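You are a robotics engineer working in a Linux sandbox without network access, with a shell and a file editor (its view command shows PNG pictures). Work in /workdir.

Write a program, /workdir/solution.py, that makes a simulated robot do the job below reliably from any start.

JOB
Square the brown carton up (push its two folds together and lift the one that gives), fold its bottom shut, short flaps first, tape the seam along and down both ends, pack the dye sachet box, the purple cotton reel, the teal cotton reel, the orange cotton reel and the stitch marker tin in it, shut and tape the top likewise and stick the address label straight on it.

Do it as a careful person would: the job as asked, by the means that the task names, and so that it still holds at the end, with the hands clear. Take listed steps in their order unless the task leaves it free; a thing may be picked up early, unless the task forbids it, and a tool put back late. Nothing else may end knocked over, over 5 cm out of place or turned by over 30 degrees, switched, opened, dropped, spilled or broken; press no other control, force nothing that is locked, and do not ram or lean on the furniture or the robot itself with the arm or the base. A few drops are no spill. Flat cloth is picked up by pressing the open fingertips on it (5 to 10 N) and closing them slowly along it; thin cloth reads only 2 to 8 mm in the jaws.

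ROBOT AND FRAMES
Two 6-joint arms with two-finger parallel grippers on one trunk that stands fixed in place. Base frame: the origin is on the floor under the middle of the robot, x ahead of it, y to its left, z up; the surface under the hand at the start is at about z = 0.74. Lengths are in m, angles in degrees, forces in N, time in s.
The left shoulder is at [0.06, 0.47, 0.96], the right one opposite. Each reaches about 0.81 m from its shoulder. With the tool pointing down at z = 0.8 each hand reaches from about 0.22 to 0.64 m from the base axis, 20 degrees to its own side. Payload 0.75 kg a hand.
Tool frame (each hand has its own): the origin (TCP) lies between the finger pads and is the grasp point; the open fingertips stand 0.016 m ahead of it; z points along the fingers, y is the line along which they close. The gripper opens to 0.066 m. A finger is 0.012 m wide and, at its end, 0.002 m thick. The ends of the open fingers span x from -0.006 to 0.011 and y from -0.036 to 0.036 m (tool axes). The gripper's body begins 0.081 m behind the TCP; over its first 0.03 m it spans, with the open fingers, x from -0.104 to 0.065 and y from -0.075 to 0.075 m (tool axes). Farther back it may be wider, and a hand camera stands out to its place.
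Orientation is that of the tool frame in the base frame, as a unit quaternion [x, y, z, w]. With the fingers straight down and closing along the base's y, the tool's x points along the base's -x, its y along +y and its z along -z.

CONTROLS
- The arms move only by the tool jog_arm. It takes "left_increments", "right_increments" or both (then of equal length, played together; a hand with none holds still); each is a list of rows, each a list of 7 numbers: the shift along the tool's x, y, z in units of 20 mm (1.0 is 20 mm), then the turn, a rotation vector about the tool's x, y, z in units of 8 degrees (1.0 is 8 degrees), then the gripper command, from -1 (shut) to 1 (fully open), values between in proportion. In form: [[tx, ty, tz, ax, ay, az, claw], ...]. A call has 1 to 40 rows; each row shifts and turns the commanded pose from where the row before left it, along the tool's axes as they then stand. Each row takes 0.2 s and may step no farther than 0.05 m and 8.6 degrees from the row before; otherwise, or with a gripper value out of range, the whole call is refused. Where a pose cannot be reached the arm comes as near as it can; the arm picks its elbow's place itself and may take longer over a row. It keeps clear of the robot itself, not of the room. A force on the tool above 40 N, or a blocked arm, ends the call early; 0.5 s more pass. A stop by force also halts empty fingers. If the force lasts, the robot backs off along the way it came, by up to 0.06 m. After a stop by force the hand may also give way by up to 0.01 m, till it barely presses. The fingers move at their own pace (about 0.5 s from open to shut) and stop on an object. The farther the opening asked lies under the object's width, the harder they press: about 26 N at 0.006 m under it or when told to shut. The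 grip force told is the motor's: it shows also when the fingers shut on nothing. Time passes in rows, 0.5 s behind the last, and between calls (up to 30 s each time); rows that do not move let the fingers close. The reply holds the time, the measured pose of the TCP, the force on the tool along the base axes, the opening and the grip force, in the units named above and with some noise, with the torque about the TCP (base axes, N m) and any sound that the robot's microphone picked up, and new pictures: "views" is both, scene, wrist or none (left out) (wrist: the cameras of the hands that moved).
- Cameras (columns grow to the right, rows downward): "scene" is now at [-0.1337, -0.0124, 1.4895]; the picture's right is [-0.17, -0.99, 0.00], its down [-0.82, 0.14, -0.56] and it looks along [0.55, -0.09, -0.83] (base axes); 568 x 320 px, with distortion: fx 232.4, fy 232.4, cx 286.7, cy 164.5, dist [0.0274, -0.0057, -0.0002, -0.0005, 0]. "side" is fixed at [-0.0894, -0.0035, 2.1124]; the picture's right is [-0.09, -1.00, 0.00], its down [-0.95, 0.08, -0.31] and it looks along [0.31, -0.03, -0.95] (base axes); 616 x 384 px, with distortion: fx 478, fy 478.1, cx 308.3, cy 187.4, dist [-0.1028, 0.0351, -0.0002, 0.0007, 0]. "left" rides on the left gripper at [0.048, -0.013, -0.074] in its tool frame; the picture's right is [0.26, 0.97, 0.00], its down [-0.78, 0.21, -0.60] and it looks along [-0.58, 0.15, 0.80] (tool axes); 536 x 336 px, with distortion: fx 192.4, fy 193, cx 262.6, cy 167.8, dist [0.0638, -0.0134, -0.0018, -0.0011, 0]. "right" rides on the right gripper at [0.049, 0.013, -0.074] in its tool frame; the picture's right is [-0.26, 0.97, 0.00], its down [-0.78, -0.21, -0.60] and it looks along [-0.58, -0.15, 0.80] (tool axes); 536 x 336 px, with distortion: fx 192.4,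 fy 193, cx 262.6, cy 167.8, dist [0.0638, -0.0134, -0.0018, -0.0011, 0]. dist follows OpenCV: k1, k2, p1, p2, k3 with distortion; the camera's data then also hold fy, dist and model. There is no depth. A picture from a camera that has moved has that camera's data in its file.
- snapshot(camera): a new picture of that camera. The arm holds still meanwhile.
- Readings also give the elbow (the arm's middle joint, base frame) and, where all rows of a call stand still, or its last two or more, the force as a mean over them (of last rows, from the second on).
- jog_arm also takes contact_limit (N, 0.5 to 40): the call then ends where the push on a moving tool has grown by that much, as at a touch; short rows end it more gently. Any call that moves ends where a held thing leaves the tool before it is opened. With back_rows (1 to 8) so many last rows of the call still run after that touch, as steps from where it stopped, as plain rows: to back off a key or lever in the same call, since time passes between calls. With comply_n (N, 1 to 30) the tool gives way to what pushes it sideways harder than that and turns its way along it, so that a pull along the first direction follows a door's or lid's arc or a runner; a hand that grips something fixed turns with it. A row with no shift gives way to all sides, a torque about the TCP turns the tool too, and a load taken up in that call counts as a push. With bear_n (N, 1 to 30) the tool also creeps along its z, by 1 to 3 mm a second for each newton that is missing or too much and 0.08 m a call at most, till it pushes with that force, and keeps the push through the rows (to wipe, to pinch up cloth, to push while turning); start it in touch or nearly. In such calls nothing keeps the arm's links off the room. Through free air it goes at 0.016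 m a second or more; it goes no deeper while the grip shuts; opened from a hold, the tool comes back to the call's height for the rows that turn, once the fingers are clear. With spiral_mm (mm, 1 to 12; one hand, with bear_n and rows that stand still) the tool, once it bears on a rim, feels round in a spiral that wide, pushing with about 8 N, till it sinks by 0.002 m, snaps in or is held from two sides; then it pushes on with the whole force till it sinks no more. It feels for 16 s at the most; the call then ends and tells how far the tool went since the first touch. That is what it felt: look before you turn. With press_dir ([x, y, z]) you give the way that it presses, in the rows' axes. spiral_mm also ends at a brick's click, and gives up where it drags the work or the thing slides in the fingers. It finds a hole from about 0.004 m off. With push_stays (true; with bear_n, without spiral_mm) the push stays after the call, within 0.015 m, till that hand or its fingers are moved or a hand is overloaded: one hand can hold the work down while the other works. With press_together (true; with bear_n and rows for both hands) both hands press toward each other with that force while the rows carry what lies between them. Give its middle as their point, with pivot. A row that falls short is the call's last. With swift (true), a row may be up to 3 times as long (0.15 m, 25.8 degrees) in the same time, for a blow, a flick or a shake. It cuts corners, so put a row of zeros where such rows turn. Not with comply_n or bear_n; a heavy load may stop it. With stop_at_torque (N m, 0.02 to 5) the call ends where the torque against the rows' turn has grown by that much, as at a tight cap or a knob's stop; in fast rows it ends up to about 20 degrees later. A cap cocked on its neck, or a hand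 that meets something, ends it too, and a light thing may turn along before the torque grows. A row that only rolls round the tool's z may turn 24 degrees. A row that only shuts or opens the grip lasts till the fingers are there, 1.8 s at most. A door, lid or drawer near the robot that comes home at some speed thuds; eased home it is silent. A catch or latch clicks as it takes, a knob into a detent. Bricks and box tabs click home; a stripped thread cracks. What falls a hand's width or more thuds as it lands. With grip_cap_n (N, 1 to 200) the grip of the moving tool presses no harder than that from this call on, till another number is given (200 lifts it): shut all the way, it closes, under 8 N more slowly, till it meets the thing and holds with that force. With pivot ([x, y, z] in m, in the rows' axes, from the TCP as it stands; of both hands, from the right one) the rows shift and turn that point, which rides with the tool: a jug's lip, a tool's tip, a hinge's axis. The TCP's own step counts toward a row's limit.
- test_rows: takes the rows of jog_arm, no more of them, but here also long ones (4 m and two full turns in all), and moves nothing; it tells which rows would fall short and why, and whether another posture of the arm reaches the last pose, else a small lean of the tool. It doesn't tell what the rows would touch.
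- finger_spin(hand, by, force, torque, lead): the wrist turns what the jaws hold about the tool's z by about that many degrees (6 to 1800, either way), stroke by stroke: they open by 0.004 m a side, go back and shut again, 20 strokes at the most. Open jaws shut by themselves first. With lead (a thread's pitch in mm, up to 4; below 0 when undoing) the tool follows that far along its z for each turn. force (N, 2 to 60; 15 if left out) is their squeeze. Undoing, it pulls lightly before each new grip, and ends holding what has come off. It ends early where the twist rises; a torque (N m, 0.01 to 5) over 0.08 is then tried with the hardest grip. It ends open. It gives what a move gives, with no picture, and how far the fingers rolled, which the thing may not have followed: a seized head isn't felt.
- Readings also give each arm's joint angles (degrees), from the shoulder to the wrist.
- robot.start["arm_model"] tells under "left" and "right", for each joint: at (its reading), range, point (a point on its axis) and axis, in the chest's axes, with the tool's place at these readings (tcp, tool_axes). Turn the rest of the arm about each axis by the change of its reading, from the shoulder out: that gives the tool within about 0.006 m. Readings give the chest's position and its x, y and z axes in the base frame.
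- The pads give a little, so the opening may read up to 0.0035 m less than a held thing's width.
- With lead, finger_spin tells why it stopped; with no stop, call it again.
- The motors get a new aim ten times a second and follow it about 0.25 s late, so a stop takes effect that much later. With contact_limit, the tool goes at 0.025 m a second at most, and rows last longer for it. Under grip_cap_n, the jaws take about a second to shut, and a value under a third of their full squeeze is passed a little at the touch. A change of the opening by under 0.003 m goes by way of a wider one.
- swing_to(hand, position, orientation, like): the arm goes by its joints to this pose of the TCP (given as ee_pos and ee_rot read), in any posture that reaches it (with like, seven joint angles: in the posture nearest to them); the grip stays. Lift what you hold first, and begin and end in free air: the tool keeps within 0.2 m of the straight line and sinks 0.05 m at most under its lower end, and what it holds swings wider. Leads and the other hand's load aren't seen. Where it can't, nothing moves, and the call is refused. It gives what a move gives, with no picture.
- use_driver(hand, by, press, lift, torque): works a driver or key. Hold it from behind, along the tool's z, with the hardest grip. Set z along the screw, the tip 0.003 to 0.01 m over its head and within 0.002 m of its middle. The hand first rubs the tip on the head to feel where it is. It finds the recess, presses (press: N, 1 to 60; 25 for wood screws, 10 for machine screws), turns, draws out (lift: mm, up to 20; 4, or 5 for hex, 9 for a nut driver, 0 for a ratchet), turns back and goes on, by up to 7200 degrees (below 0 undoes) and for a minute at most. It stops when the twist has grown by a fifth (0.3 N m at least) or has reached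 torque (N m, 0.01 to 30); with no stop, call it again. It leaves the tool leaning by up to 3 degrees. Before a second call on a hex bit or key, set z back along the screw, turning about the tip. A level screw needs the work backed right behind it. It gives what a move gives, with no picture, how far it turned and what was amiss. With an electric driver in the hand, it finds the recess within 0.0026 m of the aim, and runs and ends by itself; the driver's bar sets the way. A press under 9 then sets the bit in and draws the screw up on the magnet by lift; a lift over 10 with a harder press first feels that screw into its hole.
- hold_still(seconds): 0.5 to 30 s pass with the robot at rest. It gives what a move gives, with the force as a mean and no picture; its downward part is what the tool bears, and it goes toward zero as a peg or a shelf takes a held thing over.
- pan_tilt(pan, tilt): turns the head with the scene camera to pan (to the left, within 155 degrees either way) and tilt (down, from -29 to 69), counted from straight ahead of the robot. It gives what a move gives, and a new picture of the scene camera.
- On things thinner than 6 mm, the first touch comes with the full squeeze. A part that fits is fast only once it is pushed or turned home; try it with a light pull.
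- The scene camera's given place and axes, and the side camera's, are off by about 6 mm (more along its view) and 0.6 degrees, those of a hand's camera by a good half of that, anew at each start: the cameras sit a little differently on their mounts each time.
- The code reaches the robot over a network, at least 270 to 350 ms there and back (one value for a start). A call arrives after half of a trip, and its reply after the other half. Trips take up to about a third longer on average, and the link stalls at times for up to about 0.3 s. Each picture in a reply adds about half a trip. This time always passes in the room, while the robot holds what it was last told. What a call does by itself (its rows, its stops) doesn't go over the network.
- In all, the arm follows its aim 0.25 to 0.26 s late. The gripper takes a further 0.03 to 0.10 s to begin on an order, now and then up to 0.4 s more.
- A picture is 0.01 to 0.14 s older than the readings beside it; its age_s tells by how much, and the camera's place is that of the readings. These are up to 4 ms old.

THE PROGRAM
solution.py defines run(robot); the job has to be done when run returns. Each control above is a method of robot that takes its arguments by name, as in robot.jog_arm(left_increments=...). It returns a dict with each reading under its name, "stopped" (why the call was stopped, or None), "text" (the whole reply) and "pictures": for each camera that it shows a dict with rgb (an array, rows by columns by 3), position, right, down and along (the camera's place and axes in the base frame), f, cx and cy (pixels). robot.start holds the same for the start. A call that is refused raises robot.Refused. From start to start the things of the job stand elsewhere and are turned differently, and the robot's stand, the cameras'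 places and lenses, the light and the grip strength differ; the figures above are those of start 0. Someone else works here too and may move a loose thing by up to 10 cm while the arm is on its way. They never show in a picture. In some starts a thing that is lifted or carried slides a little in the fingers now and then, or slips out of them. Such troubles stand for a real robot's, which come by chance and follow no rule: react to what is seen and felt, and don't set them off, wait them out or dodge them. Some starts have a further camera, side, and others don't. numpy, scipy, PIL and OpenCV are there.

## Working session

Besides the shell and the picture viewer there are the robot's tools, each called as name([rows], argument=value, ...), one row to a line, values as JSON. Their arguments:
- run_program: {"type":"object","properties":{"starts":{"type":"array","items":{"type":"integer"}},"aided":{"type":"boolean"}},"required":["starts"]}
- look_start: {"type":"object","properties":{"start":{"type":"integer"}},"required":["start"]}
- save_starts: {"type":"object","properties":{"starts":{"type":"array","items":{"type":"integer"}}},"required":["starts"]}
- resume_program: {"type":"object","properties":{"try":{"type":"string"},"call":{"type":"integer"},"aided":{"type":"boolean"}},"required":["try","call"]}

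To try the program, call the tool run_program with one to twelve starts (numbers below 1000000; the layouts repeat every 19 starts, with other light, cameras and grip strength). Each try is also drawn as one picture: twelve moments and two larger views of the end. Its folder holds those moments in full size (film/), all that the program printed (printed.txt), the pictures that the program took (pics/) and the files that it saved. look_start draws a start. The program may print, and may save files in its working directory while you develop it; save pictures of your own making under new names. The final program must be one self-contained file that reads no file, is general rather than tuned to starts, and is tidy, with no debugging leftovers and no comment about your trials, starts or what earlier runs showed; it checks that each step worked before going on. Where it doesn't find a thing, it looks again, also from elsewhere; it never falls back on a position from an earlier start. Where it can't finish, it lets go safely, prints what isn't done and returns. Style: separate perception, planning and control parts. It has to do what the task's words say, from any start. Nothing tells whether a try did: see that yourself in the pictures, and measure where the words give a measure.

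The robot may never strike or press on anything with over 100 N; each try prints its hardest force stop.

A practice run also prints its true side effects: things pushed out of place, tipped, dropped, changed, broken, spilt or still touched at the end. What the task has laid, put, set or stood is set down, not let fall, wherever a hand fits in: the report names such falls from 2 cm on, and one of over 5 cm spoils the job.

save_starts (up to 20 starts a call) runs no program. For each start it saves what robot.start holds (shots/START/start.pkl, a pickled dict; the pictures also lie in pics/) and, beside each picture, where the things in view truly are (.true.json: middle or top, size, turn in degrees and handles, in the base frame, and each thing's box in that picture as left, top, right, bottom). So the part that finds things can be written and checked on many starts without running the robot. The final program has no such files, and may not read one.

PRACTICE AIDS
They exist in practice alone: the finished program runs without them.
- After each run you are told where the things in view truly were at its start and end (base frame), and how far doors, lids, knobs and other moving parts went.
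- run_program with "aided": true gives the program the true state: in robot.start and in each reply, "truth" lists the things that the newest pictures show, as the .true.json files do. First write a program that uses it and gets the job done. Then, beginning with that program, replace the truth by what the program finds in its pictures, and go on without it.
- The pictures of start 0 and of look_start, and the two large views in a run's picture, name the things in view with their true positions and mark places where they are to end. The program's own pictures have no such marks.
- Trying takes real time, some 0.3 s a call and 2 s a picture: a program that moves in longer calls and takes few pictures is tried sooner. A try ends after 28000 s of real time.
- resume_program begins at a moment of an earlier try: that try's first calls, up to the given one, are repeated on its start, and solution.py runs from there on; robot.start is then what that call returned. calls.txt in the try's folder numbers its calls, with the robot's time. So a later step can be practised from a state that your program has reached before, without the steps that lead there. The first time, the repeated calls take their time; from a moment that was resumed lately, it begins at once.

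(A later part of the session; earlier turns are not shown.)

```bash
cd /workdir; cat dev/src/2_perception.py
```

```text
# ======================================================================================
# Perception
# ======================================================================================

TABLE_COLOUR = np.array([0.8, 0.92, 1.0])
WORKTOP = grid(np.arange(0.24, 0.5, 0.01), np.arange(-0.5, 0.3, 0.01), (TABLE,))


def ramp(value, low, high):
    """0 at low and 1 at high, linear between them."""
    return np.clip((value - low) / (high - low), 0, 1).astype(np.float32)


class Shot:
    """One picture with its camera. Until calibrated, the camera is where the robot says."""

    def __init__(self, name, picture, joints=None):
        self.name, self.joints, self.rgb = name, joints, picture["rgb"]
        self.pose = aimed(picture["position"], picture["along"], np.array(picture["right"]))
        self.mount = self.pose if joints is None else inverse(tool_pose(name, joints)) @ self.pose
        self.focal = np.array([picture["f"], picture.get("fy", picture["f"])])
        self.centre = np.array([picture["cx"], picture["cy"]])
        self.distortion = picture.get("dist", (0.0,) * 5)
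        self.gains = np.ones(3)

    @property
    def eye(self):
        return origin(self.pose)

    def locate(self, offsets, mount_error):
        """Moves the camera to where the arm's joint offsets and the error of its mount put it."""
        carrier = np.eye(4) if self.joints is None else tool_pose(self.name, self.joints + offsets)
        self.pose = carrier @ self.mount @ shift(*mount_error[:3]) @ spin(mount_error[3:])

    def project(self, points):
        local = (points - self.eye) @ self.pose[:3, :3]
        x, y = np.moveaxis(local[..., :2] / np.maximum(local[..., 2:], 1e-3), -1, 0)
        k1, k2, p1, p2, k3 = self.distortion
        r2 = np.minimum(x * x + y * y, 3.5)
        radial = 1 + r2 * (k1 + r2 * (k2 + r2 * k3))
        bent = [x * radial + 2 * p1 * x * y + p2 * (r2 + 2 * x * x), y * radial + p1 * (r2 + 2 * y * y) + 2 * p2 * x * y]
        return np.stack(bent, axis=-1) * self.focal + self.centre

    def shows(self, points):
        pixels = self.project(points)
        inside = np.all((pixels >= 1) & (pixels <= np.array(self.rgb.shape[1::-1]) - 2), axis=-1)
        return inside & ((points - self.eye) @ self.pose[:3, 2] > 0.02)

    def read(self, channel, pixels):
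        """A channel's values at the given pixels, of any array shape."""
        table = np.float32(pixels).reshape(-1, pixels.shape[-2], 2)
        values = cv2.remap(channel, table, None, cv2.INTER_LINEAR, borderMode=cv2.BORDER_REPLICATE)
        return values.reshape(pixels.shape[:-1] + channel.shape[2:])

    def at(self, channel, points):
        """A channel's values at points in space; 0 where they are out of the picture."""
        return self.read(channel, self.project(points)) * self.shows(points)

    def table_colour(self):
        """The colour that the bare table has in this picture."""
        colours = self.read(np.float32(self.rgb), self.project(WORKTOP[self.shows(WORKTOP)]))
        total = colours.sum(axis=1)
        pale = (total > 0.7 * np.percentile(total, 80)) & (colours[:, 0] - colours[:, 2] < 0.07 * total)
        return np.median(colours[pale], axis=0)

    @cached_property
    def colour(self):
        """The picture, smoothed and balanced so that the table has its true colour."""
        return cv2.GaussianBlur(np.float32(self.rgb * self.gains), (0, 0), 0.7)

    @cached_property
    def light(self):
        return self.colour.mean(axis=2)

    @cached_property
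    def warmth(self):
        """About 0.2 on card, 0 on white and grey, and -0.07 on the table."""
        return (self.colour[..., 0] - self.colour[..., 2]) / (3 * self.light + 0.15)

    @cached_property
    def card(self):
        """1 on card and other warm colours, -1 on light or cold ones, 0 on the dark arms, which may hide card."""
        light = ramp(self.warmth, 0.08, 0.02) * ramp(self.light, 0.45, 0.6)
        cold = ramp(self.warmth, -0.02, -0.05) * ramp(self.light, 0.2, 0.3)
        return ramp(self.warmth, 0.06, 0.12) * ramp(self.light, 0.1, 0.2) - np.maximum(light, cold)

    @cached_property
    def hues(self):
        """For each colour that the things have, how much a pixel is of it, from 0 to 1."""
        red, green, blue = np.moveaxis(self.colour / (3 * self.light[..., None] + 0.15), -1, 0)
        lit = ramp(self.light, 0.35, 0.5)
        hues = {"purple": ramp(np.minimum(red, blue) - green, 0.02, 0.08),
                "teal": ramp(np.minimum(green, blue) - red, 0.09, 0.17) * ramp(self.light, 0.2, 0.3),
                "orange": ramp(red - blue, 0.18, 0.3) * ramp(green - blue, 0.05, 0.1),
                "red": ramp(red - green, 0.12, 0.22) * ramp(np.abs(green - blue), 0.09, 0.05),
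                "bright": ramp(self.light, 0.5, 0.9)}
        plain = 1 - np.maximum.reduce([hues[name] for name in ("purple", "teal", "orange", "red")])
        paleness = ramp(self.warmth, -0.062, -0.035)
        hues["white"] = paleness * ramp(self.warmth, 0.1, 0.06) * plain * ramp(self.light, 0.45, 0.65)
        hues["table"] = (1 - paleness) * plain * lit
        return hues


# ---- Finding a shape in views from above ---------------------------------------------

class Chart:
    """A square grid of cells on a level plane, onto which pictures and shapes are drawn."""

    def __init__(self, centre, half, cell):
        self.centre, self.cell, self.middle = np.array(centre, float), cell, int(round(half / cell))
        steps = np.arange(-self.middle, self.middle + 1) * cell
        self.points = self.centre + np.stack([*np.meshgrid(steps, steps), np.zeros((len(steps),) * 2)], axis=-1)

    def shadow(self, boxes, eye):
        """The cells that blocks cover as seen from eye."""
        mask = np.zeros(self.points.shape[:2], np.uint8)
        for box in boxes:
            rays = box.corners() - eye
            spots = eye + rays * ((self.centre[2] - eye[2]) / np.minimum(rays[:, 2], -0.02))[:, None]
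            cells = ((spots - self.centre)[:, :2] / self.cell + self.middle) * 16
            cv2.fillConvexPoly(mask, cv2.convexHull(np.int32(np.round(cells))), 1, shift=4)
        return np.float32(mask)


def correlate(values, template):
    return cv2.filter2D(values, -1, template, borderType=cv2.BORDER_CONSTANT)


@dataclass(frozen=True)
class Patch:
    """A level part of a pattern, and how much each hue seen there speaks for the thing.

    It is the band from inner to outer round a rectangle, which may be as small as a point.
    """
    height: float
    hues: dict
    outer: float
    inner: float = -1.0
    half: tuple = (0.0, 0.0)
    centre: tuple = (0.0, 0.0)

    def stencil(self, chart, yaw):
        distance = outside(np.abs(apply(turn(Z, -yaw), chart.points)[..., :2] - self.centre) - self.half)
        cover = ramp(np.minimum(self.outer - distance, distance - self.inner), -chart.cell / 2, chart.cell / 2)
        return cover / cover.sum()

    def size(self):
        return length(self.centre) + length(self.half) + self.outer


def solid_pattern(height, hues, radius=0.0, half=(0.0, 0.0)):
    """A thing of the given hues that stands by itself on the table."""
    inside = {**{hue: 0.3 for hue in hues}, "table": -0.3}
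    around = {**{hue: -0.2 for hue in hues}, "table": 0.2}
    return [patch for level in (TABLE, TABLE + height)
            for patch in (Patch(level, inside, radius, half=half), Patch(level, around, radius + 0.012, radius, half))]


def reel_pattern(hue):
    top, radius = TABLE + REEL[2], REEL[0] / 2
    return [Patch(top, {hue: 0.5, "white": -0.2, "table": -0.5}, radius, 0.016), Patch(top, {hue: -0.3, "white": 0.2}, 0.015),
            Patch(TABLE + REEL[2] / 2, {hue: 0.3, "table": -0.3}, radius),
            Patch(TABLE + REEL[2] / 2, {hue: -0.3, "table": 0.2}, radius + 0.025, radius + 0.01)]


def dye_box_pattern():
    long, short, height = ITEMS["dye sachet box"]
    half = (long / 2, short / 2)
    return solid_pattern(height, ("white", "purple"), half=half) + [Patch(TABLE + height, {"purple": 0.5}, 0, half=half)]


LABEL_HALF = (LABEL_LENGTH / 2, LABEL_WIDTH / 2)
PATTERNS = {
    "purple cotton reel": reel_pattern("purple"),
    "teal cotton reel": reel_pattern("teal"),
    "orange cotton reel": reel_pattern("orange"),
    "dye sachet box": dye_box_pattern(),
    "stitch marker tin": solid_pattern(TIN[2], ("white",), radius=TIN[0] / 2),
    "address label": [Patch(LABEL_HEIGHT, {"white": 0.4, "table": -0.4}, 0, half=LABEL_HALF),
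                      Patch(LABEL_HEIGHT, {"bright": 0.6}, 0, -0.007, LABEL_HALF),
                      Patch(LABEL_HEIGHT, {"bright": -0.6, "white": -0.1}, 0.01, 0, LABEL_HALF)],
    "tape gun": [Patch(TABLE + 0.055, {"red": 0.4, "orange": -0.3, "table": -0.3}, 0.038, centre=GUN_HUB[:2]),
                 Patch(TABLE + 0.055, {"orange": 0.3, "red": -0.3, "table": -0.3}, ROLL_RADIUS, 0.039, centre=GUN_HUB[:2]),
                 Patch(TABLE + 0.03, {"red": 0.4, "table": -0.4}, 0, half=(0.06, 0.0115), centre=GUN_HANDLE[:2]),
                 Patch(TABLE + 0.03, {"red": -0.3}, 0.02, 0, (0.06, 0.0115), GUN_HANDLE[:2])],
    "leaflet": [Patch(TABLE, {"white": 0.6, "table": -0.6}, 0, half=(0.01, 0.21), centre=(0.01, 0)),
                Patch(TABLE, {"white": -0.6, "table": 0.4}, 0, half=(0.01, 0.21), centre=(-0.01, 0)),
                Patch(TABLE, {"white": -0.2}, 0, half=(0.01, 0.02), centre=(0.01, 0.235)),
                Patch(TABLE, {"white": -0.2}, 0, half=(0.01, 0.02), centre=(0.01, -0.235))],
}
TURNS = {"dye sachet box": range(-90, 90, 10), "address label": range(-42, 43, 6), "tape gun": range(-60, 61, 5),
         "leaflet": range(-30, 31, 3)}


def match(shots, pattern, centre, radius, yaws, cell, avoid=()):
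    """The pose on the table where a pattern fits the pictures best, and its best score in any one of them."""
    size = max(patch.size() for patch in pattern)
    chart, stencil = Chart((*centre[:2], TABLE), radius + size, cell), Chart((0, 0, 0), size + cell, cell)
    allowed = length(chart.points - chart.centre) <= radius
    for box in avoid:
        allowed &= box.distance(chart.points + 0.01 * Z) > 0
    steepness = [ramp((shot.eye[2] - TABLE) / length(chart.points - shot.eye), 0.5, 0.65) for shot in shots]
    views = []
    for patch in pattern:
        level = chart.points + (patch.height - TABLE) * Z
        views.append([shot.at(sum(weight * shot.hues[hue] for hue, weight in patch.hues.items()), level) * steep
                      for shot, steep in zip(shots, steepness)])
    best = (-np.inf, None, None)
    for yaw in yaws:
        score = sum(correlate(np.float32(sum(seen)), patch.stencil(stencil, yaw)) for patch, seen in zip(pattern, views))
        index = np.unravel_index(np.argmax(np.where(allowed, score, -np.inf)), allowed.shape)
        best = max(best, (score[index], index, yaw), key=lambda entry: entry[0])
    _, index, yaw = best
    singly = sum(np.array([correlate(np.float32(view), patch.stencil(stencil, yaw))[index] for view in seen])
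                 for patch, seen in zip(pattern, views))
    return placed(*chart.points[index], yaw), singly.max()


def find(shots, name, centre, radius, avoid=()):
    """Where the named thing stands within radius of centre and outside the avoided blocks, or None."""
    yaws = TURNS.get(name, (0,))
    pose, _ = match(shots, PATTERNS[name], centre, radius, yaws, 0.004, avoid)
    yaws = heading(pose) + np.linspace(-0.75, 0.75, 7) * (yaws[1] - yaws[0]) if name in TURNS else yaws
    pose, score = match(shots, PATTERNS[name], origin(pose), 0.008, yaws, 0.001 if name != "leaflet" else 0.003)
    return pose if score > 0.35 else None


def table_top(shot):
    """The part of the table that is seen to be there, as a flat block."""
    chart = Chart((0.4, -0.1, TABLE), 0.8, 0.005)
    bare = (shot.at(shot.hues["table"] * (shot.light > 0.58), chart.points) > 0.4) & (np.abs(chart.points[..., 0] - 0.4) < 0.2)
    _, parts, sizes, _ = cv2.connectedComponentsWithStats(cv2.morphologyEx(np.uint8(bare), cv2.MORPH_OPEN, np.ones((3, 3))))
    points = chart.points[(parts > 0) & (sizes[parts, cv2.CC_STAT_AREA] > 400)]
    (near, right), (_, left) = np.percentile(points[:, :2], (1, 99), axis=0)
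    return block(shift((near + 0.8) / 2, (left + right) / 2, TABLE), (0.8 - near, left - right, 0.0))


def search_carton(shots, carton, radius, turns):
    """The carton shifted by up to radius and turned by one of the turns to where most card shows."""
    centre = origin(carton.pose)
    chart, stencil = Chart(centre, 0.3 + radius, 0.005), Chart(centre, 0.3, 0.005)
    views = [shot.at(shot.card, chart.points) for shot in shots]
    within = length(chart.points - centre) <= radius
    best = (-np.inf, carton)
    for angle in turns:
        turned = replace(carton, pose=placed(*centre, angle) @ shift(*-centre) @ carton.pose)
        panels, score = turned.panels(), 0
        for shot, view in zip(shots, views):
            inside = stencil.shadow(panels, shot.eye)
            border = cv2.dilate(inside, np.ones((9, 9))) - inside
            score = score + correlate(view, (inside - border) / max(inside.sum(), 1))
        cell = np.unravel_index(np.argmax(np.where(within, score, -np.inf)), within.shape)
        if score[cell] > best[0]:
            best = (score[cell], replace(turned, pose=shift(*chart.points[cell] - centre) @ turned.pose))
    return best[1]


# ---- Fitting a model of blocks to the outline of the card ----------------------------

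def edge_points(boxes, spacing=0.008):
    """Points along the long edges of blocks: the block's index, the point in its frame, the edge's axis."""
    index, local, axis = [], [], []
    for number, box in enumerate(boxes):
        for along in np.flatnonzero(box.half > spacing):
            shares = [(-1, 1)] * 3
            shares[along] = np.linspace(-0.9, 0.9, int(2 * box.half[along] / spacing))
            points = grid(*shares) * box.half
            index += [number] * len(points)
            axis += [along] * len(points)
            local.append(points)
    return np.array(index), np.vstack(local), np.array(axis)


def place_points(boxes, index, local):
    poses = np.array([box.pose for box in boxes])[index]
    return np.einsum("nij,nj->ni", poses[:, :3, :3], local) + poses[:, :3, 3]


@dataclass
class Outline:
    """Points of a model's outline in a picture, and where along its normals the card was seen to end."""
    index: np.ndarray
    local: np.ndarray
    normal: np.ndarray
    seen: np.ndarray

    def misfit(self, shot, boxes):
        """In pixels."""
        return np.sum((shot.project(place_points(boxes, self.index, self.local)) - self.seen) * self.normal, axis=1)


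def trace_outline(shot, boxes, reach):
    """Looks for the end of the card within reach pixels of the model's outline."""
    index, local, axis = edge_points(boxes)
    points = place_points(boxes, index, local)
    poses = np.array([box.pose for box in boxes])[index]
    outward = np.cross(points - shot.eye, poses[np.arange(len(axis)), :3, axis])
    outward *= (np.sign(np.sum(outward * (points - poses[:, :3, 3]), axis=1)) / (length(outward) + 1e-9))[:, None]
    pixel = length(points - shot.eye)[:, None] / shot.focal[0]
    keep = shot.shows(points)
    for probe, box in itertools.product((points + 0.0002 * outward, points + 4 * pixel * outward), boxes):
        keep &= ~box.hit(shot.eye, probe)
    if not keep.any():
        return Outline(index[keep], local[keep], np.zeros((0, 2)), np.zeros((0, 2)))
    start = shot.project(points[keep])
    tangent = shot.project(points[keep] + 1e-3 * poses[np.arange(len(axis)), :3, axis][keep]) - start
    normal = tangent[:, ::-1] * (-1, 1) / (length(tangent)[:, None] + 1e-9)
    normal *= np.sign(np.sum((shot.project((points + 1e-3 * outward)[keep]) - start) * normal, axis=1))[:, None]
    steps = np.arange(-reach - 3, reach + 4)
    lines = start[:, None] + steps[:, None] * normal[:, None]
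    warmth, card = shot.read(shot.warmth, lines), shot.read(shot.card, lines)
    slope = warmth[:, 2:-4] - warmth[:, 4:-2]
    merit = slope * (card[:, :-6] > 0.5) * (card[:, 6:] < -0.5) * (1 - 0.5 * np.abs(steps[3:-3]) / reach)
    row, best = np.arange(len(start)), np.clip(merit.argmax(axis=1), 1, 2 * reach - 1)
    before, peak, after = (slope[row, best + step] for step in (-1, 0, 1))
    fine = np.clip(0.5 * (before - after) / np.minimum(before - 2 * peak + after, -1e-6), -0.5, 0.5)
    found = merit[row, best] > 0.02
    seen = start + (best - reach + fine)[:, None] * normal
    return Outline(index[keep][found], local[keep][found], normal[found], seen[found])


def fit_outline(shots, build, spread, reaches, noise=3.0):
    """The parameters that bring a model's outline onto the card's in all pictures.

    build(parameters) returns the model's blocks and may move the cameras. The parameters
    start at 0 and are expected to be within spread. Returns them, and for each picture
    the misfits of its outline points.
    """
    x = np.zeros(len(spread))
    for reach in reaches:
        boxes = build(x * spread)
        outlines = [trace_outline(shot, boxes, reach) for shot in shots]

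        def misfits(values):
            model = build(values * spread)
            return [outline.misfit(shot, model) for shot, outline in zip(shots, outlines)]

        first = np.concatenate(misfits(x))
        slopes = np.column_stack([np.concatenate(misfits(x + 0.01 * axis)) - first for axis in np.eye(len(x))]) / 0.01
        step = np.zeros(len(x))
        for scale in np.geomspace(reach, max(0.7, reach / 6), 6):
            weighted = slopes.T / (noise**2 * (1 + ((first + slopes @ step) / scale)**2))
            step = -np.linalg.solve(weighted @ slopes + np.eye(len(x)), weighted @ first + x)
        x += step
    return x * spread, misfits(x)


def confirmed(shots, carton, misfits):
    """Whether the pictures show card all over the carton's model, and its end at the model's outline."""
    chart = Chart(origin(carton.pose), 0.3, 0.003)
    inside = [cv2.erode(chart.shadow(carton.panels(), shot.eye), np.ones((3, 3))) > 0 for shot in shots]
    card = np.concatenate([shot.at(shot.card, chart.points)[cells] for shot, cells in zip(shots, inside)])
    close = np.abs(np.concatenate(misfits)) < 2
    say("      confirm", np.sum(card < -0.5) / np.sum(card > 0.5), close.sum(), close.mean())  #DEV
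    return np.sum(card < -0.5) < 0.06 * np.sum(card > 0.5) and close.sum() > max(60, 0.75 * len(close))


def nudged(carton, x, y, yaw):
    """The carton shifted on the table and turned about its middle."""
    centre = origin(carton.pose)
    return replace(carton, pose=placed(*centre + (x, y, 0), yaw) @ shift(*-centre) @ carton.pose)


def locate_carton(shots, expected, flaps):
    """The carton as the pictures show it, or None; its upper flaps may be off by about flaps degrees."""
    spread = np.array([0.015, 0.015, 5, 6] + [flaps] * 4)

    def varied(start, values):
        moved = nudged(start, *values[:3])
        return replace(moved, skew=start.skew + values[3], upper=tuple(start.upper + values[4:])).resting()

    for radius, turns in ((0.02, range(-8, 9, 4)), (0.16, range(-40, 41, 5))):
        start = search_carton(shots, expected, radius, turns)
        values, misfits = fit_outline(shots, lambda values: varied(start, values).panels(), spread, (16, 10, 6, 3))
        carton = varied(start, values)
        if confirmed(shots, carton, misfits):
            return carton
    return None


def locate_gun(shots, tcp, grip):
    """How the hand at tcp holds the gun, as the TCP's pose in the gun's frame; None if it does not show."""
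    def varied(values):
        return shift(*origin(grip) + values[:3]) @ spin(values[3:]) @ shift(*-origin(grip)) @ grip

    spread = np.array([0.004, 0.002, 0.004, 0.7, 5, 0.7])
    values, misfits = fit_outline(shots, lambda values: gun_blocks(tcp @ inverse(varied(values))), spread, (20, 12, 6, 3))
    close = np.abs(np.concatenate(misfits)) < 2
    say("      gun fit", values, [len(m) for m in misfits], close.mean())  #DEV
    return varied(values) if close.sum() > max(15, 0.6 * len(close)) else None


# ---- Calibration ---------------------------------------------------------------------

@dataclass
class Calibration:
    """How the arms' joints and the cameras differ from what the robot tells, and the cameras' colour gains."""
    offsets: dict = field(default_factory=lambda: {name: np.zeros(6) for name in SIDES + ("scene",)})
    mounts: dict = field(default_factory=lambda: {name: np.zeros(6) for name in SIDES + ("scene",)})
    gains: dict = field(default_factory=dict)

    def balance(self, shots):
        """Sets the gains of the shots' cameras from the colour of the table."""
        for name in {shot.name for shot in shots}:
            self.gains[name] = TABLE_COLOUR / np.median([shot.table_colour() for shot in shots if shot.name == name], axis=0)

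    def correct(self, shot):
        shot.locate(self.offsets[shot.name], self.mounts[shot.name])
        shot.gains = self.gains.get(shot.name, shot.gains)
        return shot

    def solve(self, shots, flat):
        """Fits offsets and mounts to the flat carton's outline; returns that carton and the misfits."""
        joint, mount = [0.8] * 3 + [2.5] * 3, [0.003] * 3 + [0.35] * 3
        spread = np.array([0.02, 0.02, 3] + 2 * (joint + mount) + [0.006] * 3 + [0.6] * 3)

        def build(values):
            self.offsets["left"], self.mounts["left"], self.offsets["right"], self.mounts["right"], \
                self.mounts["scene"] = values[3:].reshape(5, 6)
            for shot in shots:
                self.correct(shot)
            return nudged(flat, *values[:3]).panels()

        values, misfits = fit_outline(shots, build, spread, (40, 24, 12, 6, 3))
        return nudged(flat, *values[:3]), misfits
```

```bash
cd /workdir; sed -n 1,350p dev/src/3_planning.py
```

```text
# ======================================================================================
# Planning
# ======================================================================================

# The longest step and the largest turn of one row.
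BRISK, STEADY, GENTLE = (0.035, 7.0), (0.015, 5.0), (0.006, 3.0)
DOWN = aimed((0, 0, 0), -Z, -X)
HOVER = 0.11
HOME = {side: shift(0.3, 0.58 * OUTWARD[side], 1.06) @ DOWN for side in SIDES}


@dataclass(frozen=True)
class Goal:
    """A TCP pose, the force to exert there at a point of the tool frame, and the opening.

    An opening of None keeps the one before.
    """
    pose: np.ndarray
    push: np.ndarray = field(default_factory=lambda: np.zeros(3))
    contact: np.ndarray = field(default_factory=lambda: np.zeros(3))
    opening: float | None = None

    def within(self, frame):
        """The goal in the base frame, if it is given in this frame."""
        return replace(self, pose=frame @ self.pose, push=frame[:3, :3] @ self.push)


@dataclass(frozen=True)
class Load:
    """A held thing: its weight, and its centre and outline in the tool frame."""
    weight: float
    centre: np.ndarray
    points: np.ndarray

    def bulk(self, pose):
        """Small blocks on the outline, with the tool at a pose."""
        return [Box(pose @ shift(*point), np.full(3, 0.012)) for point in self.points]


# ---- Paths ---------------------------------------------------------------------------

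def path_margin(side, poses):
    """The least joint margin along a path; negative also where a joint would have to wrap round."""
    joints = np.array([joints_for(side, pose) for pose in poses])
    if len(joints) > 1 and np.abs(np.diff(joints, axis=0)).max() > 180:
        return -180.0
    return min(joint_margin(row) for row in joints)


def check_path(side, poses, start_joints):
    """Raises unless the arm can follow the poses; it may come back from beyond its range."""
    allowed = min(0.0, joint_margin(start_joints) - 1)
    if path_margin(side, poses) < allowed or np.abs(joints_for(side, poses[0]) - start_joints).max() > 180:
        raise Unreachable(f"the {side} arm cannot reach {np.round(origin(poses[-1]), 2)}")


def straight_rows(starts, paths, pace):
    """One goal per row along straight lines; the hands pass their goals together."""
    paths = {side: path if isinstance(path, list) else [path] for side, path in paths.items()}
    rows = {side: [] for side in paths}
    now = dict(starts)
    for index in range(max(map(len, paths.values()))):
        ends = {}
        for side, path in paths.items():
            end = path[min(index, len(path) - 1)]
            end = end if isinstance(end, Goal) else Goal(end)
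            ends[side] = replace(end, opening=now[side].opening) if end.opening is None else end
        count = int(max(max(*np.divide(apart(now[side].pose, end.pose), pace), length(end.push - now[side].push) / 3)
                        for side, end in ends.items())) + 1
        for side, end in ends.items():
            start = now[side]
            rows[side] += [replace(end, pose=blend(start.pose, end.pose, share),
                                   push=start.push + share * (end.push - start.push),
                                   contact=end.contact if end.push.any() else start.contact)
                           for share in np.arange(1, count + 1) / count]
        now = ends
    return rows


def clearance(points, obstacles):
    return min(box.distance(points).min() for box in obstacles)


DETOURS = sorted(grid((0, -15, 15, -35, 35), (0, -8, -16, -28, -42, 12), (0, -15, 15, 35), (0,), (0, -30, 30), (0,)),
                 key=lambda detour: length(detour * (1, 1, 1, 1, 0.6, 1)))


def joint_path(side, first, last, obstacles, outline):
    """Joint angles from first to last, with the least detour that keeps the arm off the obstacles."""
    def room(joints):
        points = arm_points(side, joints, outline)
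        return np.array([box.distance(points).min() for box in obstacles])

    shares = np.linspace(0, 1, 8 + int(np.abs(last - first).max() / 8))[:, None]
    wanted = np.minimum(0.035, np.minimum(room(first) + 0.06 * shares, room(last) + 0.06 * (1 - shares)) - 0.006)
    low, high = np.min([JOINT_RANGE[0] + (0, 0, 12, 0, 0, 0), first, last], axis=0), np.max([JOINT_RANGE[1], first, last], axis=0)
    best, least = None, 0.025
    order = list(range(1, len(shares) - 1))
    for detour in DETOURS:
        path = np.clip(first + shares * (last - first) + np.minimum(1, 4 * np.minimum(shares, 1 - shares)) * detour, low, high)
        lack = 0.0
        for index in list(order):
            lack = max(lack, np.max(wanted[index] - room(path[index])))
            if lack >= least:
                order.sort(key=lambda other: abs(other - index))
                break
        else:
            best, least = path, lack - 0.002
            if least <= 0:
                break
    if best is None:
        raise Unreachable(f"the {side} arm has no free way to {np.round(origin(tool_pose(side, last)), 2)}")
    say("      lack", round(least + 0.002, 3)) if least > 0.005 else None  #DEV
    return best


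def joint_rows(side, start, pose, obstacles, load=None):
    """One goal per row along a free way in the joints' space."""
    outline = hand_points() if load is None else np.vstack([hand_points(), load.points])
    path = joint_path(side, joints_for(side, start.pose), joints_for(side, pose), obstacles, outline)
    poses = [tool_pose(side, joints) for joints in path]
    times = np.cumsum([0] + [np.max(np.divide(apart(a, b), BRISK)) for a, b in itertools.pairwise(poses)])
    ticks = np.linspace(0, times[-1], int(times[-1]) + 2)[1:-1]
    rows = np.column_stack([np.interp(ticks, times, column) for column in path.T])
    return [Goal(step, opening=start.opening) for step in [tool_pose(side, joints) for joints in rows] + [pose]]


def viewpoint(side, eye, target, roll):
    """The TCP pose with the hand's camera at eye, looking at target, rolled about that line."""
    sight = aimed(eye, np.asarray(target) - eye, X + 0.01 * Y) @ turn(Z, roll)
    return sight @ inverse(aimed(CAMERA_PLACE[side], CAMERA_AXIS[side], -X))


def calibration_poses(side, target, count=8):
    """Poses that see the target from postures as different as may be, in an order with short ways."""
    poses = []
    for x, y, z, roll in grid((0.2, 0.28, 0.36), (-0.06, 0.04, 0.14, 0.24), (0.98, 1.06), range(0, 360, 30)):
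        pose = viewpoint(side, np.array([x, target[1] + y * OUTWARD[side], z]), target, roll)
        hand, joints = apply(pose, hand_points()), joints_for(side, pose)
        easy = joint_margin(joints) > 12 and joints[2] < 135 and abs(joints[3]) < 110
        if easy and hand[:, 2].min() > 0.89 and hand[:, 0].max() < 0.5:
            poses.append(pose)
    if len(poses) < count:
        raise Unreachable(f"the {side} hand cannot look at the carton")
    joints = np.array([joints_for(side, pose) for pose in poses]) * (1, 1, 1, 1, 1, 0.5)
    home = joints_for(side, HOME[side]) * (1, 1, 1, 1, 1, 0.5)
    chosen = [np.argmin(length(joints - home))]
    while len(chosen) < count:
        chosen.append(np.argmax(length(joints[:, None] - joints[chosen]).min(axis=1)))
    order = min(itertools.permutations(chosen),
                key=lambda way: np.abs(np.diff([home, *joints[list(way)], home], axis=0)).max(axis=1).sum())
    return [poses[index] for index in order]


def lookout(side, target, eyes, obstacles, near=None):
    """The pose nearest to near that sees the target from the first of the eyes that allows one."""
    near = joints_for(side, HOME[side] if near is None else near)
    for eye in eyes:
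        poses = [viewpoint(side, np.array(eye, float), target, roll) for roll in range(0, 360, 15)]
        poses = [pose for pose in poses if joint_margin(joints_for(side, pose)) > 3
                 and clearance(apply(pose, hand_points()), obstacles) > 0.02]
        if poses:
            return min(poses, key=lambda pose: length(joints_for(side, pose) - near))
    raise Unreachable(f"the {side} hand cannot look at {np.round(target, 2)}")


# ---- Handling the carton with both hands ---------------------------------------------
# The left hand works at the carton's -x end, the right one at its +x end.

def both(goal_at, stages):
    """A path for each hand: goal_at(end, *stage) for all stages, where end is -1 or 1."""
    return {side: [goal_at(-OUTWARD[side], *stage) for stage in stages] for side in SIDES}


def between(first, second, count):
    return [blend(first, second, share) for share in np.arange(1, count + 1) / count]


def edge_goal(point, inward, tilt, push):
    """The open fingertips side by side, tilted from straight down towards inward; level, they end on the point."""
    edge = np.array([FINGER_WIDTH / 2 * (1 if tilt > 90 else -1), 0, FINGERTIP])
    point = point - edge[0] * Z
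    pose = aimed(point, sin(tilt) * inward - cos(tilt) * Z, -cos(tilt) * inward - sin(tilt) * Z) @ shift(*-edge)
    return Goal(pose, push, edge, FULL_OPENING)


def fold_goals(bed, stages):
    """Holds the two outer folds of the lying tube.

    A stage gives the skew, how far the lower long wall is raised about the fold that stays on the
    table, the tilts of the two hands, their squeeze, and how far they stay out from and above the folds.
    """
    def goal_at(end, skew, raised, tilts, force, gap=0.0, lift=0.0):
        pivot = np.array([HALF_LENGTH - CARD, 0, CARD])
        folds = {-1: pivot + 2 * (HALF_LENGTH - CARD) * (sin(raised) * Z - cos(raised) * X),
                 1: pivot + 2 * (HALF_WIDTH - CARD) * (sin(skew - raised) * Z + cos(skew - raised) * X)}
        inward, tilt = unit(folds[-end] - folds[end]), tilts[int(end > 0)]
        point = folds[end] + end * gap * X + (lift + 0.005 * ramp(tilt, 45, 85)) * Z
        point[2] = max(point[2], FINGER_WIDTH * sin(tilt)) - FINGER_WIDTH / 2
        weight = 1.5 * Z * (end < 0 and raised == 0 and force > 0)
        return edge_goal(point, -end * X, tilt, force * inward - weight).within(bed)
    return both(goal_at, stages)


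# Card springs back, so the tube is opened well beyond square before it is let go.
FOLD_APPROACH = [(0, 0, (14, 14), 0, 0.015, 0.06), (0, 0, (14, 14), 0, 0.015, 0.004)]
FOLD_PRISE = [(1.3, 0, (14, 14), 0), (1.3, 0, (14, 14), 12), (10, 0, (14, 14), 12), (10, 0, (14, 14), 18),
              (20, 0, (14, 14), 14), (35, 0, (20, 20), 9)]
FOLD_OVERBEND = [(50, 0, (30, 30), 6), (75, 8, (50, 40), 4), (100, 26, (75, 55), 3), (130, 43, (90, 70), 3), (142, 49, (90, 75), 2),
                 (115, 24, (75, 60), 2), (98, 4, (52, 50), 1), (85, 0, (45, 45), 0, 0.012, 0.01)]
FOLD_LEAVE = [(85, 0, (45, 45), 0, 0.03, 0.06)]


def wall_goals(stages):
    """Presses the open fingertips on the middles of both short walls.

    A stage gives the frame in the tube's middle, the hands' tilt in it, their squeeze and their gap.
    """
    def goal_at(end, frame, tilt, force, gap=0.0):
        return edge_goal(end * (HALF_LENGTH + gap) * X, -end * X, tilt, -end * force * X).within(frame)
    return both(goal_at, stages)


WALL_SQUEEZE = 7.0


def turning_over(start, goal, tilts, roll):
    """Takes the tube by its short walls, rolls it in the air and sets it down.

    Start and goal are the frames of the grip, with the hands' tilts in them. Returns the stages
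    of four parts: approach, squeeze and lift, roll and set down, let go.
    """
    unrolled = shift(*np.array([0.34, goal[1, 3], 0.98]) - origin(goal)) @ goal @ turn(X, roll)
    approach = [(shift(z=0.05) @ start, tilts[0], 0, 0.03), (start, tilts[0], 0, 0.015)]
    squeeze = [(start, tilts[0], 0), (start, tilts[0], WALL_SQUEEZE), (shift(z=0.02) @ start, tilts[0], WALL_SQUEEZE)]
    lifted = shift(z=0.1) @ start
    carry = [(frame, tilts[0], WALL_SQUEEZE) for frame in [lifted] + between(lifted, unrolled, 6)]
    carry += [(unrolled @ turn(X, -angle), 90, WALL_SQUEEZE) for angle in np.linspace(0, roll, 7)]
    carry += [(shift(z=height) @ goal, tilts[1], WALL_SQUEEZE) for height in (0.07, 0.015)]
    release = [(goal, tilts[1], WALL_SQUEEZE), (goal, tilts[1], 0), (goal, tilts[1], 0, 0.03),
               (shift(z=0.06) @ goal, tilts[1], 0, 0.045)]
    return approach, squeeze, carry, release


def standing_up(lying, standing):
    return turning_over(lying.pose @ turn(X, -90), standing.pose @ turn(X, -90), (65, 90), 90)


def turning_upright(bottom_up, upright):
    return turning_over(bottom_up.pose @ shift(z=-0.012), upright.pose @ shift(z=0.012) @ turn(X, 180), (50, 130), 180)


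PINCH_OPENING = 0.058


def short_flap_goals(stages):
    """Straddles both short walls from above.

    A stage gives the rim's frame, how far the middle between the fingertips is inside of and above
    the flap's hinge, and the opening.
    """
    def goal_at(end, rim, inside, height, opening):
        point = (end * (HALF_LENGTH - CARD - inside), 0.01, height)
        return Goal(fingertips(point, sin(10) * Y - cos(10) * Z, -Y), opening=opening).within(rim)
    return both(goal_at, stages)


def short_flap_fold(rim):
    """The inner fingers sweep the flaps in and down; pinched flat to the walls, they stay folded.

    Returns the stages of the approach, the sweep and the pinch.
    """
    sweep = [(-0.03, 0.04), (0, 0.04), (0.02, 0.034), (0.034, 0.018), (0.04, -0.002), (0.032, -0.027)]
    return ([(rim, -0.075, height, PINCH_OPENING) for height in (0.09, 0.04)],
            [(rim, inside - PINCH_OPENING / 2, height, PINCH_OPENING) for inside, height in sweep],
            [(rim, 0.002, -0.027, opening) for opening in (0.05, 0.04, 0.03, 0.02, 0.01, 0, 0, 0)])


def short_flap_carry(rim, goal):
    """Returns the stages that carry the pinched carton to another rim frame, and that let it go there."""
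    lifted = [shift(z=0.015) @ frame for frame in [rim] + between(rim, goal, 10)]
    return ([(frame, 0.002, -0.027, 0) for frame in lifted + [goal]],
            [(goal, 0.002, -0.027, opening) for opening in (0.033, 0.05, 0.05)] + [(goal, 0.002, 0.03, 0.05), (goal, -0.06, 0.04, 0.05)])


FLAP_REACH = 0.057


def long_flap_place(inward, angle, reach):
    """A point in the middle plane of a long flap, and the way that it goes when the flap is folded in."""
    hinge = -(HALF_WIDTH - CARD / 2) * inward - CARD / 2 * Z
    return hinge + reach * (cos(angle) * Z + sin(angle) * inward), cos(angle) * inward - sin(angle) * Z


def long_flap_goals(rim, stages):
    """Pushes both long flaps in with the open fingertips: the left hand the one at +y.

    A stage gives the flaps' angle, the force on them, and how far the fingertips stay off the flaps
    and beyond their usual place on them.
    """
    def goal_at(end, angle, force, gap=0.0, beyond=0.0):
        point, normal = long_flap_place(end * Y, angle, FLAP_REACH + beyond)
        lean = 44 - 12 * end
        pose = fingertips(point - (0.0055 + gap) * normal, sin(lean) * end * Y - cos(lean) * Z, -end * Y)
        return Goal(pose, force * normal, FINGERTIP * Z, FULL_OPENING).within(rim)
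    return both(goal_at, stages)


def spreading_goals(rim, stages):
    """Pushes both long flaps out with the shut fingertips, the left hand the one at -y; the stages are as above."""
    def goal_at(end, angle, force, gap=0.0, beyond=0.0):
        point, normal = long_flap_place(-end * Y, angle, FLAP_REACH + beyond)
        pose = fingertips(point + (0.0055 + gap) * normal, -0.2 * end * Y - 0.45 * end * X - Z, -end * Y)
        return Goal(pose, -force * normal, FINGERTIP * Z, 0.0).within(rim)
    return both(goal_at, stages)


def creasing_force(angle, rest=0.0):
    """What it takes to bend a long flap from where it rests to an angle."""
    return 0.008 * min(abs(angle - rest), 8 + 0.39 * abs(angle)) / FLAP_REACH


def long_flap_fold(start):
    """The stages of the approach to flaps that stand at the start angle, of the fold, and of the way back."""
    return ([(start, 0, 0.04, 0.05), (start, 0, 0.02)],
            [(angle, creasing_force(angle, start)) for angle in np.linspace(start, 90, 14)],
            [(angle, creasing_force(max(angle, 45), 45)) for angle in range(83, 20, -10)] + [(20, 0, 0.05, 0.04)])


def long_flap_spread():
    """The like stages for bending the upright flaps out, to make room for the hand that packs."""
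    return ([(0, 0, 0.01, 0.06), (0, 0, 0.01, 0.008)],
            [(angle, creasing_force(angle), 0, 0.008 * (1 + angle / 80)) for angle in np.linspace(0, -80, 11)],
            [(angle, creasing_force(min(angle, -42), -42)) for angle in range(-72, -20, 10)] + [(-22, 0, 0, 0.06)])


# ---- Picking and packing -------------------------------------------------------------

# Where each thing goes: along and across the carton from its middle, the height of what it stands on, and
# the hand's turn and tilt. All keep to the middle, since the short flaps sweep through the ends when they are folded.
SLOTS = {"dye sachet box": (-0.029, -0.031, 0.005, -90, -16), "purple cotton reel": (0.026, -0.043, 0.005, -90, -20),
         "teal cotton reel": (0.022, 0.012, 0.005, 68, -10), "orange cotton reel": (-0.022, 0.043, 0.005, 108, -20),
         "stitch marker tin": (0.0, 0.0275, 0.006 + REEL[2], 90, -12)}


def item_grip(name, tilt):
    """The TCP's pose in a thing's frame: from above, across its width, tilted about the line between the fingers."""
    return shift(z=max(ITEMS[name][2] - 0.018, 0.01)) @ DOWN @ turn(Y, tilt) @ shift(z=-FINGERTIP)
```

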